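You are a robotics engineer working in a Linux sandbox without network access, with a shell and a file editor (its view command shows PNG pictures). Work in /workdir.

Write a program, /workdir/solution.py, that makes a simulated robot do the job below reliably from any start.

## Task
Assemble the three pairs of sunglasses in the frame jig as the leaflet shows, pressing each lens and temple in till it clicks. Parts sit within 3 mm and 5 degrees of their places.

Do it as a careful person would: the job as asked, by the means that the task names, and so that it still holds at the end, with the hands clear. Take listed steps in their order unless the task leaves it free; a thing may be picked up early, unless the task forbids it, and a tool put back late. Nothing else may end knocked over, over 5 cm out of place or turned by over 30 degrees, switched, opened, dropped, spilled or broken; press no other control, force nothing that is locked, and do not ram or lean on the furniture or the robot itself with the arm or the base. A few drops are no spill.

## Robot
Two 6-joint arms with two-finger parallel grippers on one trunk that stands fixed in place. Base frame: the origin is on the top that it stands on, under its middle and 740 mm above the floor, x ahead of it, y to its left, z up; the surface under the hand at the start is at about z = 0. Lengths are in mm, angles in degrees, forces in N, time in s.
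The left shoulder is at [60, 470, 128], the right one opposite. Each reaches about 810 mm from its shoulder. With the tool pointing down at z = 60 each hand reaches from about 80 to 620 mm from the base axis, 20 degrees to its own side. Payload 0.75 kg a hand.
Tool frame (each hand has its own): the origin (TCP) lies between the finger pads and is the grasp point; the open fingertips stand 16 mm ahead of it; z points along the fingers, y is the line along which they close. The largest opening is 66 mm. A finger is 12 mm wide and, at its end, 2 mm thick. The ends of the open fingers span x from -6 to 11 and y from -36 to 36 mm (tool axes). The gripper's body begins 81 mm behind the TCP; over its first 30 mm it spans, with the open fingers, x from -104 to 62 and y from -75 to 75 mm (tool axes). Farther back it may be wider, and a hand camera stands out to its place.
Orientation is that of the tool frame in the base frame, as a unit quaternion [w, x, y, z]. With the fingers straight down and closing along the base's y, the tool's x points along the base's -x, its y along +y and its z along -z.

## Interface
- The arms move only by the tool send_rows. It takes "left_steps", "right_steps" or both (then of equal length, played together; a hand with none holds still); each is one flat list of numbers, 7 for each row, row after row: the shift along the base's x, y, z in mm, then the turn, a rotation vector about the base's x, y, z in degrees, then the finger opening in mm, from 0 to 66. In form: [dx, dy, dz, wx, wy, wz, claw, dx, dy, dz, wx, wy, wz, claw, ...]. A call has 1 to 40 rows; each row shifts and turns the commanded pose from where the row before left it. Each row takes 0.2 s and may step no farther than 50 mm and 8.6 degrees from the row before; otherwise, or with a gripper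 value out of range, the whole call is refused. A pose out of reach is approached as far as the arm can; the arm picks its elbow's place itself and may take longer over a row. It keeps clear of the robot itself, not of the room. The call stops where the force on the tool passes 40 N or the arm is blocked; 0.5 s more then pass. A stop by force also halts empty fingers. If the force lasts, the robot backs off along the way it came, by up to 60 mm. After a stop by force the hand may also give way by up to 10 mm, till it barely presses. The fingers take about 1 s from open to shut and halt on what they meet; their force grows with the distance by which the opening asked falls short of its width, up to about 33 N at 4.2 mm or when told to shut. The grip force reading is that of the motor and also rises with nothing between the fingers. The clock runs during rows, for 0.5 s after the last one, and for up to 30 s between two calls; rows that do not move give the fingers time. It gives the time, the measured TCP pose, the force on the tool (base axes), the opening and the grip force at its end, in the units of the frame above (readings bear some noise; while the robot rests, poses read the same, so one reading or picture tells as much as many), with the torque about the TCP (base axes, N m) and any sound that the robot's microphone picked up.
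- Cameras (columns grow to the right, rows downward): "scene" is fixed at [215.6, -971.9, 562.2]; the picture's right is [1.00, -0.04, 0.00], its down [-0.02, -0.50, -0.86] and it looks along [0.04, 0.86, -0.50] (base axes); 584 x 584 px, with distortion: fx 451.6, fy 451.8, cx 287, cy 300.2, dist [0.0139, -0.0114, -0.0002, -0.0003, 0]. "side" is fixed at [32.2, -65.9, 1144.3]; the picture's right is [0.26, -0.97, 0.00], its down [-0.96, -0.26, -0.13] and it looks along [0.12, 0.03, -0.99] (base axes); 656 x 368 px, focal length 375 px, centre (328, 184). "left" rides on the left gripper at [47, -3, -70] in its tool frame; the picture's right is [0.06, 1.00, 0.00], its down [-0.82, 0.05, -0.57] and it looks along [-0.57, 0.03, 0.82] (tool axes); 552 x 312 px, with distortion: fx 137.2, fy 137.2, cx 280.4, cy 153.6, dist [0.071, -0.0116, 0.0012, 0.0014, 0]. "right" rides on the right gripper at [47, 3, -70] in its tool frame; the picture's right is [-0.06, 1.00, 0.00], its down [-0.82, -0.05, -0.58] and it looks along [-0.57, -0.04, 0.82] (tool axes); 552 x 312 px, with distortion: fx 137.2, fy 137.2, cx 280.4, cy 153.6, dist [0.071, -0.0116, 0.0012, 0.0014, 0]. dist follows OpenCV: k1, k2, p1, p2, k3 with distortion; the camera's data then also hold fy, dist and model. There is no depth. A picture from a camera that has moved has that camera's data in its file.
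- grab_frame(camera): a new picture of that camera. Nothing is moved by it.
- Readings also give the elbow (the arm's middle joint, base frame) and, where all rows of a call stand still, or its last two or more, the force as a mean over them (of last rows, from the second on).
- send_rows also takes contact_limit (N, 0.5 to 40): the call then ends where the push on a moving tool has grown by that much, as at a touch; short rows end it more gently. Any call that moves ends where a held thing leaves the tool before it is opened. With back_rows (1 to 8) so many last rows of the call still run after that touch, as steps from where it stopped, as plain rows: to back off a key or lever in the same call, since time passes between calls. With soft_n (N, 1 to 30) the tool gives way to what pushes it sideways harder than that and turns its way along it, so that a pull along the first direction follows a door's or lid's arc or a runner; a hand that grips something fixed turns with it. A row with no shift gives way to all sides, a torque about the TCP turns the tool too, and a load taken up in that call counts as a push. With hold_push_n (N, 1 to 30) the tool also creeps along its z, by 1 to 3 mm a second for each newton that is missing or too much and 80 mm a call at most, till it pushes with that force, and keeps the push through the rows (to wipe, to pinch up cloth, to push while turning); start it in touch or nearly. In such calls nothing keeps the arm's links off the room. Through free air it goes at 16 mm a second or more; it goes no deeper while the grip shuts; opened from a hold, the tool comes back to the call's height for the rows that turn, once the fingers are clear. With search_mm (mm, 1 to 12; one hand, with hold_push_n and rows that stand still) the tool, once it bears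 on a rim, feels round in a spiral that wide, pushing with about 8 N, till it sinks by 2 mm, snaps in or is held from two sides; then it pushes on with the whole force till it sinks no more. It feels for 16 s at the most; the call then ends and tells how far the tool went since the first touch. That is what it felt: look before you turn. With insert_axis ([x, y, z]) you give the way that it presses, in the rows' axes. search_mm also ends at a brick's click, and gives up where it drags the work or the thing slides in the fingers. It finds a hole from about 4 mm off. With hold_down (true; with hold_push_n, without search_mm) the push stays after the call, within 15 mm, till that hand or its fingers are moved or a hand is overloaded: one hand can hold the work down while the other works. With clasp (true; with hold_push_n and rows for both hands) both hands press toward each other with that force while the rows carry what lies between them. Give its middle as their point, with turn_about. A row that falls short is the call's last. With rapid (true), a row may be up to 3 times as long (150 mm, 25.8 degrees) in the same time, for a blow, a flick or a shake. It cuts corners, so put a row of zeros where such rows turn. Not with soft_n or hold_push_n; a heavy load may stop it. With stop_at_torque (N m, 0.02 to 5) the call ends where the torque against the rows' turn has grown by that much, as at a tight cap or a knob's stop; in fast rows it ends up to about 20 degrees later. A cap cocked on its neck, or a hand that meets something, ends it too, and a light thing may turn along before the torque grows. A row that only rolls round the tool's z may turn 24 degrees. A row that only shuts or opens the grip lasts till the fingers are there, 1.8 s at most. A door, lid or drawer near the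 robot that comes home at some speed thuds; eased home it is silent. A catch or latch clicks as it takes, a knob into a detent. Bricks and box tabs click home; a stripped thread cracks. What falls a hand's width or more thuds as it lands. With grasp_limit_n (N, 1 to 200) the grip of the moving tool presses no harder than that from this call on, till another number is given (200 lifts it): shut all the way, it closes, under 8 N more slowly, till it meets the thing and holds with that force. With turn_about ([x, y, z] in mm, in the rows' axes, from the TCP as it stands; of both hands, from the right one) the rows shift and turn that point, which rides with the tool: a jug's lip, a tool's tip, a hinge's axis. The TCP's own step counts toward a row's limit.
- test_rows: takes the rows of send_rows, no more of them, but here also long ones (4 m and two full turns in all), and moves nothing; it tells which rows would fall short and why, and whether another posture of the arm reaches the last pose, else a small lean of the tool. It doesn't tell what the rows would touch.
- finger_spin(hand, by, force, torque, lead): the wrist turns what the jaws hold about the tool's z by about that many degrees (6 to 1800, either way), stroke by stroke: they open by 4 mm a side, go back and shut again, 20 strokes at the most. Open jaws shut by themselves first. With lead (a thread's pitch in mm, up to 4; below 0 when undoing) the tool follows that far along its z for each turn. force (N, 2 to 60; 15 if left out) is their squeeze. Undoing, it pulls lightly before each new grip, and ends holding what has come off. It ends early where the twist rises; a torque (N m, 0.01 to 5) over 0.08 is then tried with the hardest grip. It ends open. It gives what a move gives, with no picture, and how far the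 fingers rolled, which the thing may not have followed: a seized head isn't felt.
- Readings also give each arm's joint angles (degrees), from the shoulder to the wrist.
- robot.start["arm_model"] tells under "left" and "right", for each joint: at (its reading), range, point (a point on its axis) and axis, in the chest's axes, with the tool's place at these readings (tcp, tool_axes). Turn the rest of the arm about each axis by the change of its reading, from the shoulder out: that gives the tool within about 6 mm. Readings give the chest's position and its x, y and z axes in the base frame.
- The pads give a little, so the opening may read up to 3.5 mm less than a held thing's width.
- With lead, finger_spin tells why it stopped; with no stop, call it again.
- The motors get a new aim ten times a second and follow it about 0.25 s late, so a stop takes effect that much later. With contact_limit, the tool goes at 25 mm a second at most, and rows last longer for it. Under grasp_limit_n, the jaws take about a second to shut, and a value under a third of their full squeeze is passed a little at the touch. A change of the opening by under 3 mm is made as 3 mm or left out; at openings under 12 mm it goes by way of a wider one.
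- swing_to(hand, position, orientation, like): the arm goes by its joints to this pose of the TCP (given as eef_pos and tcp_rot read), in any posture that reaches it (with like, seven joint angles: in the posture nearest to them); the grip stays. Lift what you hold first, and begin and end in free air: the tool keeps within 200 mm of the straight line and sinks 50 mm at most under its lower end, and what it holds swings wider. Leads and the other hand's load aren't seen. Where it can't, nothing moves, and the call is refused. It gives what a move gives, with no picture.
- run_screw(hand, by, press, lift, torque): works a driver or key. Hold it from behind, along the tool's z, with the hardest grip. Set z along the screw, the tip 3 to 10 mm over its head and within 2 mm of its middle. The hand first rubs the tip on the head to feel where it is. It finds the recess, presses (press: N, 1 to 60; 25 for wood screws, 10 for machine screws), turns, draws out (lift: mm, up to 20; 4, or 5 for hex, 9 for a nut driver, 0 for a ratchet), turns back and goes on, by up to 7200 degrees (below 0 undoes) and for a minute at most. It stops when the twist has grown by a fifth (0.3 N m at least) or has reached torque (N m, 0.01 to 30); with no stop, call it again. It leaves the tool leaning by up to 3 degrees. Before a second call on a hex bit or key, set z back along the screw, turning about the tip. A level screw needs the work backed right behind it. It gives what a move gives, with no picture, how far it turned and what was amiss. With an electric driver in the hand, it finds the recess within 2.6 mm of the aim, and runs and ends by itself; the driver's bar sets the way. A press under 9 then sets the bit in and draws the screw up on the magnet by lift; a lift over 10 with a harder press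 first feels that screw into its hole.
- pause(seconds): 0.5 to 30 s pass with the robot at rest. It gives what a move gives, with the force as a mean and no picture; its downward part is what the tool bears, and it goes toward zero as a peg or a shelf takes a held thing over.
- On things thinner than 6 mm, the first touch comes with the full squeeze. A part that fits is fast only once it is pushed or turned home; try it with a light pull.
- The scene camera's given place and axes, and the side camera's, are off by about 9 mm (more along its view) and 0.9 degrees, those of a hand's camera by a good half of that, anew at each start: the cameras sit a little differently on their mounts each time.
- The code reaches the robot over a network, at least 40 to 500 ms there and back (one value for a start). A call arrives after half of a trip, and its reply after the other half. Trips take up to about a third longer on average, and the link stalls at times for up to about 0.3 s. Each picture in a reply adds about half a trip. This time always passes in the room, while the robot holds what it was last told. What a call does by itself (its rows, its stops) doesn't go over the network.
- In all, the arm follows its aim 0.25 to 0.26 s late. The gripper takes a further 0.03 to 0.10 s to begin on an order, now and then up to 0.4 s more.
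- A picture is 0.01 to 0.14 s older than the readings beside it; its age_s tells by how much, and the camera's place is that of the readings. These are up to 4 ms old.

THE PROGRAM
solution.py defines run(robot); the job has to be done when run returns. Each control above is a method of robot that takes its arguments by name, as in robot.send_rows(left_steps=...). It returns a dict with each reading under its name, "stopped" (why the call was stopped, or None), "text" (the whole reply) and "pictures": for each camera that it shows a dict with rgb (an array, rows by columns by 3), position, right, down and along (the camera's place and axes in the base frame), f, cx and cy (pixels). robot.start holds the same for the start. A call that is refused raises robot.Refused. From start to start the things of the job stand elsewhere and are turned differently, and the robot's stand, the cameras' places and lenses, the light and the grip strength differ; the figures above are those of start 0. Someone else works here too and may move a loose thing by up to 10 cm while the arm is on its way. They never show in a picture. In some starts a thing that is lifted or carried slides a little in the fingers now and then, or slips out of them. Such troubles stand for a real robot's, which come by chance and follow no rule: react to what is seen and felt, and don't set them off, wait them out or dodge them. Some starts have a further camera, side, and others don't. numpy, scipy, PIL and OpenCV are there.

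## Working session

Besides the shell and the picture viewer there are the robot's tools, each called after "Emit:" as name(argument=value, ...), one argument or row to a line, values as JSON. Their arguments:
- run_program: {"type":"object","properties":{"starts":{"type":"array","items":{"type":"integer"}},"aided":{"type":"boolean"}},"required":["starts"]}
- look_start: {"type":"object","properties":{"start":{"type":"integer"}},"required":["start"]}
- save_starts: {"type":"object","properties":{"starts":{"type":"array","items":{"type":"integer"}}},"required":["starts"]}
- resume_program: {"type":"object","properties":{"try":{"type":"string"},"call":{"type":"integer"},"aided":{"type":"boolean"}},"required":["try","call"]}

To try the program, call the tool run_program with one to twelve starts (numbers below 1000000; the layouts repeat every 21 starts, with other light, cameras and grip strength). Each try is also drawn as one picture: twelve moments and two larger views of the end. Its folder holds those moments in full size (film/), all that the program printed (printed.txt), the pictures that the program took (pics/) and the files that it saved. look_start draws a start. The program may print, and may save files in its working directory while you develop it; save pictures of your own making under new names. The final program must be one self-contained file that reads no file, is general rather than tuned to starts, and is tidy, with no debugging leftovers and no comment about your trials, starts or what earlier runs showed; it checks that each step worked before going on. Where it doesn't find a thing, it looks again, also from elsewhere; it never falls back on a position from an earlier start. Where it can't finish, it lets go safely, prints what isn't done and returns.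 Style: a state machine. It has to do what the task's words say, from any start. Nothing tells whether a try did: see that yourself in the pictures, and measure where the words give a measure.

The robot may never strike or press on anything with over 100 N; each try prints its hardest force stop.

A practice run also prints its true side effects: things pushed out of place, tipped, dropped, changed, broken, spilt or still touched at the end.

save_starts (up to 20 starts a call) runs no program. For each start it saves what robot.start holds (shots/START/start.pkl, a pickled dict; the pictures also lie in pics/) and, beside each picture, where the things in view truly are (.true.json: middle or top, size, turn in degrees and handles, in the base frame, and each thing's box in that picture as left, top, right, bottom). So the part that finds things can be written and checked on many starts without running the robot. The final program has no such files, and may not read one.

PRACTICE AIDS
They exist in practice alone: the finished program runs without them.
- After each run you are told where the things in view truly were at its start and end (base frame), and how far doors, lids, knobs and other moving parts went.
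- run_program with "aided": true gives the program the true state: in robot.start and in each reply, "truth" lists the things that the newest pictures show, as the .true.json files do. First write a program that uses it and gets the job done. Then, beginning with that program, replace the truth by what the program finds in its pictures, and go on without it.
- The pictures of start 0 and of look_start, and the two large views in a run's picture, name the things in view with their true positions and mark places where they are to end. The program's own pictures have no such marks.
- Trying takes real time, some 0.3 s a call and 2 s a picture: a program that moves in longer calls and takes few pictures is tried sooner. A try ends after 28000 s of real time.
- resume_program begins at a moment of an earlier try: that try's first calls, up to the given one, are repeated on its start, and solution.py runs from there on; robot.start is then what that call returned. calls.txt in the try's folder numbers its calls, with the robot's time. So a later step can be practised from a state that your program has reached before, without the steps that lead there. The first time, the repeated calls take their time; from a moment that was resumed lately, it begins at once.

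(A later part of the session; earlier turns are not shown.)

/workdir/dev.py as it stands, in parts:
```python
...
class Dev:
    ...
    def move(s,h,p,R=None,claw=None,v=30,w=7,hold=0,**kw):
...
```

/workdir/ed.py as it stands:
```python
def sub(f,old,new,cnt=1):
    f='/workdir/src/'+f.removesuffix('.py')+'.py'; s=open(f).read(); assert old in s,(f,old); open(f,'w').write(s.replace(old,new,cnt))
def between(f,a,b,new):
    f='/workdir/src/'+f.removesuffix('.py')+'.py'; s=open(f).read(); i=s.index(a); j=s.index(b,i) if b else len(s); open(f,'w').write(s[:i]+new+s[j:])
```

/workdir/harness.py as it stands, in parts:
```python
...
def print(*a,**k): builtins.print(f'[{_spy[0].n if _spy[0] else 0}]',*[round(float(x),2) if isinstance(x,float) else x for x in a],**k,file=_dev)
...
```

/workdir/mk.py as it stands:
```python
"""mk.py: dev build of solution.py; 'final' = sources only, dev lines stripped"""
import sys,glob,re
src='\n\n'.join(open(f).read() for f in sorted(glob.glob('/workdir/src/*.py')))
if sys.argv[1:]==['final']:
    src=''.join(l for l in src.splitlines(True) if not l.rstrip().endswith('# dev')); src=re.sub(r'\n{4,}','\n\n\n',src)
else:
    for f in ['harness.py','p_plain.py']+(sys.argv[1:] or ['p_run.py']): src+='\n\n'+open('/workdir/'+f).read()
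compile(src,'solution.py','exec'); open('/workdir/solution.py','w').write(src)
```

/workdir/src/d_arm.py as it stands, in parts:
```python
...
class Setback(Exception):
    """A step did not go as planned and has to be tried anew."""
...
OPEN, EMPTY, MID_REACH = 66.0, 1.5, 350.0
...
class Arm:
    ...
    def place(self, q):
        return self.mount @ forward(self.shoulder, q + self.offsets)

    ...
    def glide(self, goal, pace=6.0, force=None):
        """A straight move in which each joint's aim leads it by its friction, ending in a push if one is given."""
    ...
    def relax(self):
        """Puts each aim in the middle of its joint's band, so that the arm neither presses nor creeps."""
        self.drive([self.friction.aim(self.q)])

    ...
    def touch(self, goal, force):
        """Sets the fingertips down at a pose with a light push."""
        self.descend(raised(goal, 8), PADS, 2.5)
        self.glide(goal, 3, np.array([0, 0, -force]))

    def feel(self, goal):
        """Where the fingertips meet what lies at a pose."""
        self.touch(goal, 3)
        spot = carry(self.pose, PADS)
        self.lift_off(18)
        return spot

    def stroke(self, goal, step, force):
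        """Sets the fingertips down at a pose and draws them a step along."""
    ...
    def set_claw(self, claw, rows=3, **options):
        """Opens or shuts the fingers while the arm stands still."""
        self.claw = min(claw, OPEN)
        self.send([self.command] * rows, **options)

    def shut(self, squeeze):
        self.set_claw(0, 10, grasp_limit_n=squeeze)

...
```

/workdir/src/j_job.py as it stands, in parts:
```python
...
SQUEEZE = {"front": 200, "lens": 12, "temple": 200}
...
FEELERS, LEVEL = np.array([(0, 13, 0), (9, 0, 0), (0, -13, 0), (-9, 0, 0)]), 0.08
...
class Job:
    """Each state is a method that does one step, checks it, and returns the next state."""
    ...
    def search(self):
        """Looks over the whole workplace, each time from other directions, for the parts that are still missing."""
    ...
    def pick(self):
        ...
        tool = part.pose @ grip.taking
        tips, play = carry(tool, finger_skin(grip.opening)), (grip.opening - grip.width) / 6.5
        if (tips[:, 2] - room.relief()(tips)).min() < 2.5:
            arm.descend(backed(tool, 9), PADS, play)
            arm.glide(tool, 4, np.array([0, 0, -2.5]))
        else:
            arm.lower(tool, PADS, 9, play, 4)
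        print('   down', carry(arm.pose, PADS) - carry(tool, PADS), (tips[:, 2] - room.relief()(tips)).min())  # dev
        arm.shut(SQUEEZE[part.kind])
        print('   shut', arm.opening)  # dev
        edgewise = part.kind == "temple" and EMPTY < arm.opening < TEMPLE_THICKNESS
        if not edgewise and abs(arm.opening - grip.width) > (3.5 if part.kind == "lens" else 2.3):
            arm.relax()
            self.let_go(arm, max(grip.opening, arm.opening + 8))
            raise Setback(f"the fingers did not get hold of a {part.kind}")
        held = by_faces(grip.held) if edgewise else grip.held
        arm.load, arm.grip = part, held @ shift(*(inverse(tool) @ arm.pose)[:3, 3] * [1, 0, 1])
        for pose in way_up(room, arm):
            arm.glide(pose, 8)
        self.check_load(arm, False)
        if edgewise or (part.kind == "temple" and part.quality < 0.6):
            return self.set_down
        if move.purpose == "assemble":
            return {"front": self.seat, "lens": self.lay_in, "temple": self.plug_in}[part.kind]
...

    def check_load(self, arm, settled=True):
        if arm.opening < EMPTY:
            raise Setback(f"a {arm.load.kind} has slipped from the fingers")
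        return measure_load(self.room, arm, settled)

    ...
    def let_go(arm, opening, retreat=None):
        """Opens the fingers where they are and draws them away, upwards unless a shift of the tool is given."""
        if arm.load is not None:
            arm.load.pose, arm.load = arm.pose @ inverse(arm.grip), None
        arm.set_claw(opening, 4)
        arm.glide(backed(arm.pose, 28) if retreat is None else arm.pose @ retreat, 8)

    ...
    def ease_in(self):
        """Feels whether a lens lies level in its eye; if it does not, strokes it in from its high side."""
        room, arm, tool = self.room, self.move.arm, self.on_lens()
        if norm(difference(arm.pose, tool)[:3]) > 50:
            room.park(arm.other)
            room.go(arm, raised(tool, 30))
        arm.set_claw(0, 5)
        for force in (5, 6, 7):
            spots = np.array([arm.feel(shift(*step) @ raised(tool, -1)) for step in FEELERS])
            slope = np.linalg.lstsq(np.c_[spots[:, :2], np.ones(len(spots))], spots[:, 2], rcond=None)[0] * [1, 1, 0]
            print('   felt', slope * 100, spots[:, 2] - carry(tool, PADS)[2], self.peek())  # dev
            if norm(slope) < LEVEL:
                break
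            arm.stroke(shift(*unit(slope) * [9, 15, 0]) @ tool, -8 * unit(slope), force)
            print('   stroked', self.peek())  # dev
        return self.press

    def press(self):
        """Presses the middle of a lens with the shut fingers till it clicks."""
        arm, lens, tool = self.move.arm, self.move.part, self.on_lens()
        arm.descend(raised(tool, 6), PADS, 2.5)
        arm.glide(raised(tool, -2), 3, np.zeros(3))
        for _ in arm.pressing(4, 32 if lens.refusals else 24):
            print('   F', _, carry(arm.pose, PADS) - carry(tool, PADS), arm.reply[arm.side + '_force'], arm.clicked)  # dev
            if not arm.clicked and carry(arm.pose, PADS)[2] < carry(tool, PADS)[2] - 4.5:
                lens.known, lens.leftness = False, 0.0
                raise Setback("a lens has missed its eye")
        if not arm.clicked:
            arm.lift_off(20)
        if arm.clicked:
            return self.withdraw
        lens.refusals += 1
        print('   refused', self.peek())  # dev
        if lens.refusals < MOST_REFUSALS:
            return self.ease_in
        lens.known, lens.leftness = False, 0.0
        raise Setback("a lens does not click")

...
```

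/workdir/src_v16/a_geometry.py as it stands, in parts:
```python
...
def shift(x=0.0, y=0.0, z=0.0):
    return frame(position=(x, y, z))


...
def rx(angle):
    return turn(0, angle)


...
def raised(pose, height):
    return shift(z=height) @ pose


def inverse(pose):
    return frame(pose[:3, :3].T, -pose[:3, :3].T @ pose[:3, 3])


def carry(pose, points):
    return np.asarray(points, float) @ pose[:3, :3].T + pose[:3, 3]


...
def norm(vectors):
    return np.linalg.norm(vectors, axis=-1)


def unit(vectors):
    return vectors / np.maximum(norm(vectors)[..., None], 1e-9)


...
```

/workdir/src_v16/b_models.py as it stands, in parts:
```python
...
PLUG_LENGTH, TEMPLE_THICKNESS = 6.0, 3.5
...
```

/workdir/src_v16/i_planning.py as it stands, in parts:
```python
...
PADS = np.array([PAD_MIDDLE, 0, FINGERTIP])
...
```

```bash
cd /workdir; cat > t103.py <<'E'
import re,glob,sys
for f in sorted(glob.glob(f'runs/{sys.argv[1]}_start*/dev.txt')):
    k=f.split('start')[1][:3]; cur=''; direct=0
    for l in open(f):
        n=l.split(']')[0][1:]
        m=re.search(r"TRUE (\w+) (-?1) shot (\d+) off \[(.*?)\] tilt (\d+) yaw (\S+)",l)
        st=''
        if m:
            o=[float(v) for v in m[4].split(',')]; st=f"({o[0]:.0f},{o[1]*int(m[2]):.0f},{o[2]:.0f}t{m[5]})"
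        if 'LAID' in l:
            if 'P!' in cur or 'SB' in cur: print(cur)
            cur=f"{k} {n} {m[1] if m else '?'} {m[2] if m else ''} {st}"
        elif 'TRIED' in l: cur+=' '+l.split('TRIED ')[1][0]+st+('C' if 'click' in l else '')+'/'+l.split('toolt ')[1].strip()
        elif 'STOP ' in l: cur+=' STOP'
        elif 'GIVEUP' in l: cur+=' GIVEUP'
        elif 'refused' in l: cur+=' P!'+st
        elif 'DONE' in l and 'lens' in l: cur+=' DONE'
        elif 'SETBACK' in l and cur: cur+=' SB:'+l.split('SETBACK')[1][1:22].strip()
    if 'P!' in cur or 'SB' in cur: print(cur)
E
python t103.py 063; grep -h "   H " runs/063_start248/dev.txt | head -20
```

```text
245 339 brown 1 (-1,-6,0t11) P!(-1,-7,0t11) GIVEUP DONE
245 379 black 1 (1,2,0t5) P!(-1,3,0t10) GIVEUP DONE
248 288 red 1 (-0,2,0t7) P!(-0,2,-1t8) e(-0,3,-1t8)/34 b(-0,3,-1t8)/34 d(-0,3,-1t8)/34 a(-0,3,-1t8)/34 c(-0,2,-1t8)/34 GIVEUP DONE
248 369 brown 1 (-0,3,0t9) P!(-0,3,-1t9) a(-0,2,-1t9)/24 b(-0,3,-1t8)/24 c(-0,3,-1t8)/24 d(-0,3,-1t8)/24 e(-0,2,-1t8)/24 GIVEUP DONE
248 448 black 1 (-1,2,0t6) P!(-0,3,-1t9) b(-0,3,-1t8)/12 d(-0,3,-1t8)/12 a(-0,3,-1t8)/12 c(-0,2,-1t8)/12 e(-0,3,-1t8)/12 GIVEUP DONE
248 604 black -1 (-0,4,0t9) P!(1,-1,0t6) GIVEUP DONE
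249 286 red 1 (-0,4,0t7) P!(-0,3,0t7) GIVEUP DONE
249 330 brown 1 (-0,3,0t5) P!(-0,4,0t10) GIVEUP DONE
249 420 red -1 (-0,3,0t9) P!(-0,3,0t8) GIVEUP DONE
250 385 black 1 (-0,2,0t11) P!(-0,2,-1t9) b(-0,3,-1t9)/12 d(-0,3,-1t9)/12 a(-0,3,-1t9)/12 c(-0,2,-1t9)/12 e(-0,2,-1t8)/12 GIVEUP DONE
250 465 red -1 (-0,2,0t7) P!(-0,2,-1t8) c(-0,2,-1t8)/24 d(-0,3,-1t8)/24 e(1,2,-1t8)/24 a(1,3,-1t8)/24 b(-0,3,-1t8)/24 GIVEUP DONE
251 428 red -1 (-0,3,0t7) P!(-0,3,0t7) GIVEUP DONE
252 478 brown -1 (-0,2,0t8) P!(-0,2,-1t10) d(-0,3,-1t9)/0 a(-0,2,-1t9)/0 c(1,3,-1t9)/0 e(1,3,-1t9)/0 b(-0,2,-1t8)/0 GIVEUP DONE
[311]    H 4 [-0.55  0.37 -0.02] [5.9, 4.1, 10.5]
[312]    H 8 [-0.56  0.37  0.07] [-0.1, -0.3, 11.3]
[313]    H 12 [-0.68  0.17  0.09] [3.9, 5.1, 13.3]
[314]    H 16 [-0.77 -0.11  0.17] [14.9, 17.5, 20.3]
[315]    H 20 [-0.84 -0.3   0.16] [14.1, 15.9, 23.2]
[329]    H 4 [-0.29  1.15  0.31] [4.1, 4.6, 12.2]
[330]    H 8 [-0.28  1.17  0.43] [-2.5, -2.6, 10.8]
[331]    H 12 [-0.34  0.98  0.32] [10.6, 12.5, 18.2]
[386]    H 4 [ 0.18  0.68 -0.76] [0.9, 0.2, 9.5]
[387]    H 8 [ 0.18  0.7  -0.74] [-1.2, -2.8, 10.0]
[388]    H 12 [-0.14  0.3  -0.86] [9.2, 13.1, 17.8]
[394]    H 4 [ 0.19 -0.25 -1.  ] [2.4, 4.0, 9.6]
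[395]    H 8 [ 0.16 -0.22 -1.01] [2.4, 2.9, 12.4]
[396]    H 12 [ 0.03 -0.52 -1.12] [7.7, 13.1, 16.8]
[397]    H 16 [-0.1  -1.03 -1.05] [3.9, 7.2, 17.8]
[398]    H 20 [ 0.01 -1.51 -1.05] [14.1, 21.2, 24.2]
[463]    H 4 [-0.22 -0.53 -1.67] [-2.8, -5.3, 9.8]
[464]    H 8 [-0.18 -0.59 -1.62] [5.0, 9.6, 14.5]
[465]    H 12 [-0.17 -0.69 -1.61] [5.7, 11.2, 18.5]
[466]    H 16 [-0.13 -0.79 -1.6 ] [7.4, 17.5, 23.0]
```

```bash
cd /workdir; ./sb.sh 063 | cut -c1-200; cat > e28.py <<'E'
from ed import *
J='j_job'
sub(J,"arm.feel(shift(*step) @ raised(tool, -1)) for step in FEELERS])","arm.feel(shift(*step) @ raised(tool, -1)) for step in FEELERS * [1, self.place[2], 1]])")
E
python e28.py; sed -n '/^def lens_grips/,/^def /p;/^def grips/,/^def /p;/^def way_up/,/^def /p;/^def best_move/,/^def /p;/^class Grip/,/^def /p' src/i_planning.py
```

```text
== runs/063_start245 filled 9 setbacks 0 t 999.8 attempts 0
== runs/063_start246 filled 9 setbacks 1 t 914.3 attempts 0
1 [240]    >> t=462.9 stopped in row 6 (left hand): the held thing left the tool; the commanded pose is now the measured one
1 [240] SETBACK the left arm was stopped on its way (stopped in row 6 (left hand): the held thing left the tool; the commanded pose 
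1 [531] Setbacks on the way: the left arm was stopped on its way (stopped in row 6 (left hand): the held thing left the tool; the co
== runs/063_start247 filled 9 setbacks 2 t 1008.8 attempts 0
1 [172] SETBACK the fingers did not get hold of a front 
1 [238] SETBACK a front is no longer where it was 
1 [345]    >> t=713.9 heard: snap|stopped in row 2 (right hand): the force on the tool passed its limit at 40 N (the readings are fr
== runs/063_start248 filled 9 setbacks 0 t 989.3 attempts 0
1 [316]    >> t=570.0 stopped in row 3 (right hand): the force on the tool passed its limit at 40 N (the readings are from after the
1 [378]    >> t=659.1 stopped in row 3 (right hand): the force on the tool passed its limit at 40 N (the readings are from after the
1 [399]    >> t=684.1 stopped in row 3 (right hand): the force on the tool passed its limit at 40 N (the readings are from after the
== runs/063_start249 filled 9 setbacks 0 t 835.7 attempts 0
== runs/063_start250 filled 9 setbacks 0 t 935.5 attempts 0
== runs/063_start251 filled 9 setbacks 0 t 971.5 attempts 0
== runs/063_start252 filled 9 setbacks 0 t 899.2 attempts 0
1 [376]    >> t=640.4 heard: snap|stopped in row 3 (right hand): the force on the tool passed its limit at 40 N (the readings are fr
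class Grip:
    """A way to take a part. Both tool poses are in the part's frame: as the part is taken, and as it is then held."""

    def __init__(self, held, width, spare, cost, taking=None):
        self.held, self.width, self.opening, self.cost = held, width, width + spare, cost
        self.taking = held if taking is None else taking


def rolled(pose, held, lean):
def grips(part, purpose):
    """Ways to take a part for a purpose, the better ones first."""
    found = []
    if part.kind == "temple":
        choices = [(35, 29, 42), (30, 23, 36), (0,)] if purpose != "set aside" else [(55, 75, 35, 95, 20, 115, 132), (0, 22, -22, 42, -42), (0, 11, -11, 20, -20)]
        for (i, height), (j, slant), (_, lean) in itertools.product(*map(enumerate, choices)):
            held = temple_grip(part.side, part.face, height, slant)
            width, cost = 2 * np.interp(height, *TEMPLE[:, 2:4].T) - 1.3, 0.4 * (i + j) + abs(lean) / 4
            found += [Grip(held, width, spare, cost + 1.5 * (spare < 12), rolled(part.pose, held, lean)) for spare in (16, 9)]
    else:
        pinches = [lens_pinch(part.side, angle) for angle in ((0,) if purpose == "assemble" else (0, 90, 25, -25, 55, -55))]
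        if part.kind == "front":
            walls = [(point + [0, EYE_CENTRE], heading(way)) for point, way in zip(eye_ring(3.3), eye_ring(1) - eye_ring(0))]
            pinches = [((-0.4, eye * EYE_CENTRE, 0), 0, 46.0, 0) for eye in (1, -1)]
            pinches += [((x, eye * y, 0), eye * normal, 6.0, 3) for (x, y), normal in walls[:28:2] if 22 < y < 52 for eye in (1, -1)]
        tilts = (-34, -28) if purpose == "turn over" else (0, 12, -12, 24, -24, 34, -34)
        for (point, normal, width, cost), yaw, tilt, spare in itertools.product(pinches, (90, -90), tilts, (12, 7)):
            slanting_view = max(tilt, 0) / 4 if part.kind == "lens" and purpose == "assemble" else 0
            found.append(Grip(pinch(point, normal + yaw, tilt, part.kind == "lens"), width, spare,
                              cost + abs(tilt) / 15 + 0.3 * (tilt < 0) + 1.5 * (spare < 12) + slanting_view))
    return sorted(found, key=lambda grip: grip.cost)


def backed(tool, distance):
def best_move(room, part, purpose, goal=None, host=None):
    """The cheapest way to take a part in order to "assemble" it at a goal, to "turn over" or to "set aside"; or None."""
    others, best, least = [other for other in room.loose if other is not part], None, np.inf
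    weighing = lying_over(part.points, others, 6, 1.2)
    if goal is not None:
        weighing += lying_over(carry(goal, part.spine), others, 13, -FAR)
    ground = min(carry(part.pose, np.concatenate(part.model.pieces))[:, 2].min(), 0) - 1.5
    arms = room.arms[1:] if part.kind == "temple" and purpose == "assemble" else room.arms
    gauges = [room.gauge(arm, [*room.loose, arm.other, host], ground) for arm in arms]
    for grip, (arm, gauge) in itertools.product(grips(part, purpose), zip(arms, gauges)):
        cost, blockers = grip.cost, weighing
        for tool in [part.pose @ grip.taking] + ([] if goal is None else [goal @ grip.held]):
            if cost < least:
                more, beside = access(arm, tool, grip, gauge, others)
                cost, blockers = cost + more, blockers + beside
        if cost < least:
            best, least = Move(part, arm, grip, purpose, blockers), cost
            best.cost = cost  # dev
    return best


def first_move(room, move):
def way_up(room, arm):
    """Poses by which a load comes free: straight up, or if something overhangs it, up a little and then out."""
    gauge, start = room.gauge(arm, [*room.loose, arm.other], -FAR), arm.pose
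    for length, height, angle in itertools.product((0, 30, 60), (30, 20, 10), range(0, 360, 30)):
        slide = shift(*length * rz(angle)[:3, 0])
        poses = [raised(start, height), slide @ raised(start, height), slide @ raised(start, 45)]
        joints = [arm.joints(pose) for pose in [poses[0], *between(*poses[:2], 4), poses[2]]]
        gaps = [0 if q is None else gauge(arm.body(q)).min() for q in joints]
        if min(gaps) > 2 and gaps[-1] > (12 if length else 6):
            return poses if length else [raised(start, 30)]
    return [raised(start, 30)]


def free_place(room, arm, rest):
```

```bash
cd /workdir; cat > e29.py <<'E'
from ed import *
J='j_job'
sub(J,"        for force in (5, 6, 7):\n","        for force in (5, 7, 0):\n")
between(J,"            if norm(slope) < LEVEL:\n","    def press(self):",'''            if norm(slope) < LEVEL:
                return self.press
            if force:
                arm.stroke(shift(*unit(slope) * [9, 15, 0]) @ tool, -8 * unit(slope), force)
                print('   stroked', self.peek())  # dev
        return self.draw_out

    def draw_out(self):
        """Takes a lens that has caught under the rim by its raised outer part, and draws it free."""
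        arm, lens, grip, side = self.move.arm, self.move.part, self.move.grip, self.place[2]
        lens.known, lens.leftness, lens.refusals = False, 0.0, lens.refusals + 1
        arm.set_claw(grip.opening, 5)
        arm.touch(shift(y=13 * side) @ lens.pose @ grip.held, 2.5)
        print('   down', carry(inverse(lens.pose) @ arm.pose, PADS))  # dev
        self.grasp(arm, lens, grip)
        arm.load, arm.grip = lens, inverse(lens.pose @ shift(y=2.5 * side) @ rx(8 * side)) @ arm.pose
        arm.glide(shift(0, 4 * side, 1.5) @ arm.pose, 2)
        print('   drawn', arm.opening, self.peek())  # dev
        arm.glide(raised(arm.pose, 30), 8)
        print('   lifted', arm.opening, self.peek())  # dev
        self.check_load(arm, False)
        lens.refusals = 0
        return self.lay_in

''')
between(J,"        arm.shut(SQUEEZE[part.kind])\n","        held = by_faces",'''        edgewise = self.grasp(arm, part, grip)
''')
sub(J,"    def check_load(self",'''    def grasp(self, arm, part, grip):
        """Shuts the fingers on a part; tells whether it is a temple that has turned on edge between them."""
        arm.shut(SQUEEZE[part.kind])
        print('   shut', arm.opening)  # dev
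        edgewise = part.kind == "temple" and EMPTY < arm.opening < TEMPLE_THICKNESS
        if not edgewise and abs(arm.opening - grip.width) > (3.5 if part.kind == "lens" else 2.3):
            arm.relax()
            self.let_go(arm, max(grip.opening, arm.opening + 8))
            raise Setback(f"the fingers did not get hold of a {part.kind}")
        return edgewise

    def check_load(self''')
E
python e29.py; for k in 245 248 249 250 251 252; do echo $k $(tail -1 runs/063_start$k/snaps.txt | cut -d' ' -f1,2); done; tail -3 runs/063_start248/calls.txt | cut -c1-100; grep -n -A8 "^def lens_pinch" src/i_planning.py
cat > hook_unfill.py <<'E'
globals()['MOST_SETBACKS']=8
def _u(job=job):
    k=int(os.getcwd().split('start')[-1])
    L={248:[('red',1),('brown',1),('black',1),('black',-1)],250:[('black',1),('red',-1)],252:[('brown',-1)],249:[('red',1),('brown',1),('red',-1)],245:[('brown',1),('black',1)],251:[('red',-1)]}[k]
    for c,s in L:
        p=job.filled.pop(('lens',c,s)); p.done=False; p.refusals=1
    op=Job.open_places
    Job.open_places=lambda self:[p for p in op(self) if p[0]!='temple']
_u()
E
cp hook_unfill.py hook.py; python mk.py
```

```text
245 501 994.9
248 614 984.5
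249 517 831.5
250 597 931.2
251 514 966.7
252 568 894.9
616 984.8 s grab_frame
617 988.4 s send_rows
618 989.3 s swing_to
52:def lens_pinch(side, angle):
53-    """Middle, direction, width and cost of a grip across a lens."""
54-    outline = carry(rz(-angle), lens_pieces(side)[0])
55-    across = outline[np.abs(outline[:, 1]) < 6, 0]
56-    return carry(rz(angle), ((across.min() + across.max()) / 2, 0, -0.5)), angle, np.ptp(across), 2 * (angle != 0) + (angle % 90 != 0)
57-
58-
59-def grips(part, purpose):
60-    """Ways to take a part for a purpose, the better ones first."""
```

Emit:
resume_program(
  try="063_start248",
  call=614,
  aided=true,
)

```text
start 248: the program ran to its end; ended at 2338 s after 788 calls; force stops 3, the hardest at 40 N; side effects: none; picture: runs/064_start248/film.png
truly, at the start (base frame, mm): black sunglass front middle [270.0, 288.0, 24.0], turned -14.0 degrees; brown sunglass front middle [266.0, 81.0, 24.0], turned 78.0 degrees; red sunglass front middle [448.0, 34.0, 18.0], turned 136.0 degrees; green left-hand lens middle [430.0, -143.0, 25.0], turned -90.0 degrees; green right-hand lens middle [430.0, -217.0, 25.0], turned -90.0 degrees; orange left-hand lens middle [278.0, -143.0, 25.0], turned -90.0 degrees; orange right-hand lens middle [278.0, -217.0, 25.0], turned -90.0 degrees; grey left-hand lens middle [354.0, -143.0, 25.0], turned -90.0 degrees; grey right-hand lens middle [354.0, -217.0, 25.0], turned -90.0 degrees; black left-hand plug-in temple middle [566.0, -265.0, 4.0], turned -139.0 degrees; black right-hand plug-in temple middle [270.0, -449.0, 3.0], turned 65.0 degrees; brown left-hand plug-in temple middle [86.0, -171.0, 4.0], turned -170.0 degrees; brown right-hand plug-in temple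 middle [210.0, -101.0, 3.0], turned -6.0 degrees; red left-hand plug-in temple middle [572.0, -381.0, 4.0], turned 129.0 degrees; red right-hand plug-in temple middle [503.0, -431.0, 3.0], turned -86.0 degrees; lens rest middle [355.0, -180.0, 12.0], turned -90.0 degrees
truly, at the end (base frame, mm): black sunglass front middle [276.0, 19.0, 18.0], turned -90.0 degrees; brown sunglass front middle [334.0, -11.0, 18.0], turned -99.0 degrees; red sunglass front middle [435.0, 20.0, 18.0], turned -90.0 degrees; green left-hand lens middle [275.0, 57.0, 17.0], turned -90.0 degrees; green right-hand lens middle [275.0, -15.0, 15.0], turned -90.0 degrees; orange left-hand lens middle [339.0, 26.0, 17.0], turned -99.0 degrees; orange right-hand lens middle [328.0, -46.0, 15.0], turned -99.0 degrees; grey left-hand lens middle [434.0, 57.0, 17.0], turned -90.0 degrees; grey right-hand lens middle [434.0, -15.0, 15.0], turned -90.0 degrees; black left-hand plug-in temple middle [566.0, -265.0, 4.0], turned -139.0 degrees; black right-hand plug-in temple middle [270.0, -449.0, 3.0], turned 65.0 degrees; brown left-hand plug-in temple middle [86.0, -171.0, 4.0], turned -170.0 degrees; brown right-hand plug-in temple middle [210.0, -101.0, 3.0], turned -6.0 degrees; red left-hand plug-in temple middle [572.0, -381.0, 4.0], turned 129.0 degrees; red right-hand plug-in temple middle [503.0, -431.0, 3.0], turned -86.0 degrees; temple holder middle [375.0, -322.0, 17.0], turned -90.0 degrees
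filled 6 setbacks 8 t 2338.3
```

Emit:
resume_program(
  try="063_start250",
  call=597,
  aided=true,
)

```text
start 250: the program ran to its end; ended at 2121 s after 682 calls; force stops 0; side effects: none; picture: runs/065_start250/film.png
truly, at the start (base frame, mm): black sunglass front middle [339.0, 26.0, 18.0], turned -20.0 degrees; brown sunglass front middle [241.0, 214.0, 24.0], turned -115.0 degrees; red sunglass front middle [362.0, 323.0, 11.0], turned 148.0 degrees; green left-hand lens middle [423.0, -133.0, 25.0], turned -85.0 degrees; green right-hand lens middle [430.0, -206.0, 25.0], turned -85.0 degrees; orange left-hand lens middle [272.0, -147.0, 25.0], turned -85.0 degrees; orange right-hand lens middle [278.0, -220.0, 25.0], turned -85.0 degrees; grey left-hand lens middle [347.0, -140.0, 25.0], turned -85.0 degrees; grey right-hand lens middle [354.0, -213.0, 25.0], turned -85.0 degrees; black left-hand plug-in temple middle [528.0, -353.0, 3.0], turned 120.0 degrees; black right-hand plug-in temple middle [148.0, -326.0, 3.0], turned -19.0 degrees; brown left-hand plug-in temple middle [124.0, -302.0, 6.0], turned 180.0 degrees; brown right-hand plug-in temple middle [213.0, -144.0, 6.0], turned -112.0 degrees; red left-hand plug-in temple middle [445.0, -384.0, 6.0], turned 62.0 degrees; red right-hand plug-in temple middle [544.0, -289.0, 3.0], turned 151.0 degrees; sunglasses leaflet middle [617.0, 30.0, 133.0], turned -87.0 degrees
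truly, at the end (base frame, mm): black sunglass front middle [272.0, 11.0, 22.0], turned -79.0 degrees; brown sunglass front middle [355.0, 20.0, 18.0], turned -90.0 degrees; red sunglass front middle [436.0, 20.0, 18.0], turned -90.0 degrees; green left-hand lens middle [264.0, 45.0, 19.0], turned -79.0 degrees; green right-hand lens middle [278.0, -23.0, 21.0], turned -79.0 degrees; orange left-hand lens middle [354.0, 55.0, 15.0], turned -90.0 degrees; orange right-hand lens middle [354.0, -15.0, 15.0], turned -91.0 degrees; grey left-hand lens middle [435.0, 54.0, 15.0], turned -90.0 degrees; grey right-hand lens middle [435.0, -18.0, 17.0], turned -90.0 degrees; black left-hand plug-in temple middle [528.0, -353.0, 3.0], turned 120.0 degrees; black right-hand plug-in temple middle [148.0, -326.0, 3.0], turned -19.0 degrees; brown left-hand plug-in temple middle [124.0, -302.0, 6.0], turned 180.0 degrees; brown right-hand plug-in temple middle [213.0, -144.0, 6.0], turned -112.0 degrees; red left-hand plug-in temple middle [445.0, -384.0, 6.0], turned 62.0 degrees; red right-hand plug-in temple middle [544.0, -289.0, 3.0], turned 151.0 degrees; temple holder middle [375.0, -322.0, 17.0], turned -90.0 degrees
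filled 7 setbacks 8 t 2121.2
```

```bash
cd /workdir; grep -h -E "DRAW_OUT|   down|   shut|drawn|lifted|SETBACK|DONE|PICK|in hand" runs/064_start248/dev.txt runs/065_start250/dev.txt | cut -c1-150 | head -70
```

```text
[697] DRAW_OUT t 1115.6 cpu 1.8
[700]    down [-1.45 13.19 -3.11]
[701]    shut 44.8
[704] SETBACK the fingers did not get hold of a lens ['    self.grasp(arm, lens, grip)', '    ~~~~~~~~~~^^^^^^^^^^^^^^^^^']
[807] DRAW_OUT t 1313.9 cpu 14.65
[810]    down [-2.17 11.84 -3.08]
[811]    shut 45.0
[814] SETBACK the fingers did not get hold of a lens ['    self.grasp(arm, lens, grip)', '    ~~~~~~~~~~^^^^^^^^^^^^^^^^^']
[826] PICK t 1351.5 cpu 20.41
[856]    down [ 0.44 -0.16  0.17] 6.0
[857]    shut 35.0
[858] SETBACK the left arm was stopped on its way (stopped in row 4 (left hand): the held thing left the tool; the commanded pose is now the measured 
[960] DRAW_OUT t 1575.8 cpu 34.28
[963]    down [ 0.34 11.11 -2.11]
[964]    shut 45.2
[967] SETBACK the fingers did not get hold of a lens ['    self.grasp(arm, lens, grip)', '    ~~~~~~~~~~^^^^^^^^^^^^^^^^^']
[979] PICK t 1606.0 cpu 39.08
[998]    down [ 0.81 -0.81  0.27] 3.94
[999]    shut 53.2
[1002] SETBACK the fingers did not get hold of a lens ['  File "solution.py", line 2028, in pick', '    edgewise = self.grasp(arm, part, grip)']
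[1093] DRAW_OUT t 1801.8 cpu 45.35
[1098]    down [-1.64 15.03 -3.79]
[1099]    shut 0.0
[1102] SETBACK the fingers did not get hold of a lens ['    self.grasp(arm, lens, grip)', '    ~~~~~~~~~~^^^^^^^^^^^^^^^^^']
[1203] DRAW_OUT t 1985.8 cpu 57.63
[1208]    down [-0.34 13.19  0.46]
[1209]    shut 38.8
[1212] SETBACK the fingers did not get hold of a lens ['    self.grasp(arm, lens, grip)', '    ~~~~~~~~~~^^^^^^^^^^^^^^^^^']
[1310] DONE the black pair's right lens
[1391] DRAW_OUT t 2318.1 cpu 89.72
[1394]    down [-1.68 12.05 -3.07]
[1395]    shut 44.8
[1398] SETBACK the fingers did not get hold of a lens ['    self.grasp(arm, lens, grip)', '    ~~~~~~~~~~^^^^^^^^^^^^^^^^^']
[680] DRAW_OUT t 1060.5 cpu 1.93
[685]    down [ 0.05 12.17  0.28]
[686]    shut 45.0
[689] SETBACK the fingers did not get hold of a lens ['    self.grasp(arm, lens, grip)', '    ~~~~~~~~~~^^^^^^^^^^^^^^^^^']
[790] DRAW_OUT t 1257.5 cpu 15.83
[793]    down [ 1.06 14.06 -0.12]
[794]    shut 8.2
[797] SETBACK the fingers did not get hold of a lens ['    self.grasp(arm, lens, grip)', '    ~~~~~~~~~~^^^^^^^^^^^^^^^^^']
[916] DRAW_OUT t 1469.6 cpu 32.68
[919]    down [ -1.61 -14.39  -2.06]
[920]    shut 45.2
[923] SETBACK the fingers did not get hold of a lens ['    self.grasp(arm, lens, grip)', '    ~~~~~~~~~~^^^^^^^^^^^^^^^^^']
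[935] SETBACK the red pair's right lens cannot be gripped ['  File "solution.py", line 1837, in run', '    state = state()']
[945] SETBACK the red pair's right lens cannot be gripped ['  File "solution.py", line 1837, in run', '    state = state()']
[1013] PICK t 1625.5 cpu 67.25
[1019]    down [ 0.1  -2.25  8.64] 1.93
[1020]    shut 0.6
[1023] SETBACK the fingers did not get hold of a lens ['  File "solution.py", line 2028, in pick', '    edgewise = self.grasp(arm, part, grip)']
[1035] PICK t 1674.1 cpu 72.77
[1051]    down [0.2  0.04 0.3 ] 3.63
[1052]    shut 36.9
[1054]    in hand 1054 0.18 0.05 11 17.9 [-2.64 -0.01 -0.82  0.07 -0.46 -0.17]
[1140] PICK t 1877.3 cpu 107.94
[1167]    down [-0.26  0.49  0.39] 10.54
[1168]    shut 0.6
[1171] SETBACK the fingers did not get hold of a lens ['  File "solution.py", line 2028, in pick', '    edgewise = self.grasp(arm, part, grip)']
[1259] PICK t 2081.7 cpu 144.9
[1271]    down [ 1.   -1.33  0.49] 13.45
[1272]    shut 0.0
[1275] SETBACK the fingers did not get hold of a lens ['  File "solution.py", line 2028, in pick', '    edgewise = self.grasp(arm, part, grip)']
```

```bash
cd /workdir; cp -r src src_v17_draw; cat > e30.py <<'E'
from ed import *
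J='j_job'
sub(J,"        for force in (5, 7, 0):\n","        for force in (5, 6, 7):\n")
between(J,"            if norm(slope) < LEVEL:\n","    def press(self):",'''            if norm(slope) < LEVEL:
                break
            arm.stroke(shift(*unit(slope) * [9, 15, 0]) @ tool, -8 * unit(slope), force)
            print('   stroked', self.peek())  # dev
        return self.press

''')
E
python e30.py; cp -r src src_v18; python mk.py final; cp solution.py final_066.py; grep -n "print(\|open(\|peek\|snapshot\|truth" solution.py; python -m pyflakes solution.py 2>&1 | head; wc solution.py; sed -n '/def on_lens/,/def plug_in/p' solution.py
```

```text
2272:                print(f"The {arm.side} hand could not be taken away: {trouble}.")
2274:        print("Not done: " + ", ".join(missing) + "." if missing else "All three pairs are assembled.")
2276:            print("Setbacks on the way: " + "; ".join(map(str, self.setbacks)) + ".")
python3.13: No module named pyflakes
  2293  14058 113049 solution.py
    def on_lens(self):
        """Tool pose with the shut fingertips on the middle of the lens in hand, if that lies level in its eye."""
        lens = self.move.part
        held, middle = lens.pose @ self.move.grip.held, carry(lens.pose, (-1, 0, LENS_THICKNESS))
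        return pinch(middle, heading(-held[:3, 0]), -np.degrees(np.arcsin(held[2, 0])), True)

    def ease_in(self):
        """Feels whether a lens lies level in its eye; if it does not, strokes it in from its high side."""
        room, arm, tool = self.room, self.move.arm, self.on_lens()
        if norm(difference(arm.pose, tool)[:3]) > 50:
            room.park(arm.other)
            room.go(arm, raised(tool, 30))
        arm.set_claw(0, 5)
        for force in (5, 6, 7):
            spots = np.array([arm.feel(shift(*step) @ raised(tool, -1)) for step in FEELERS * [1, self.place[2], 1]])
            slope = np.linalg.lstsq(np.c_[spots[:, :2], np.ones(len(spots))], spots[:, 2], rcond=None)[0] * [1, 1, 0]
            if norm(slope) < LEVEL:
                break
            arm.stroke(shift(*unit(slope) * [9, 15, 0]) @ tool, -8 * unit(slope), force)
        return self.press

    def press(self):
        """Presses the middle of a lens with the shut fingers till it clicks."""
        arm, lens, tool = self.move.arm, self.move.part, self.on_lens()
        arm.descend(raised(tool, 6), PADS, 2.5)
        arm.glide(raised(tool, -2), 3, np.zeros(3))
        for _ in arm.pressing(4, 32 if lens.refusals else 24):
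            if not arm.clicked and carry(arm.pose, PADS)[2] < carry(tool, PADS)[2] - 4.5:
                lens.known, lens.leftness = False, 0.0
                raise Setback("a lens has missed its eye")
        if not arm.clicked:
            arm.lift_off(20)
        if arm.clicked:
            return self.withdraw
        lens.refusals += 1
        if lens.refusals < MOST_REFUSALS:
            return self.ease_in
        lens.known, lens.leftness = False, 0.0
        raise Setback("a lens does not click")

    def plug_in(self):
```

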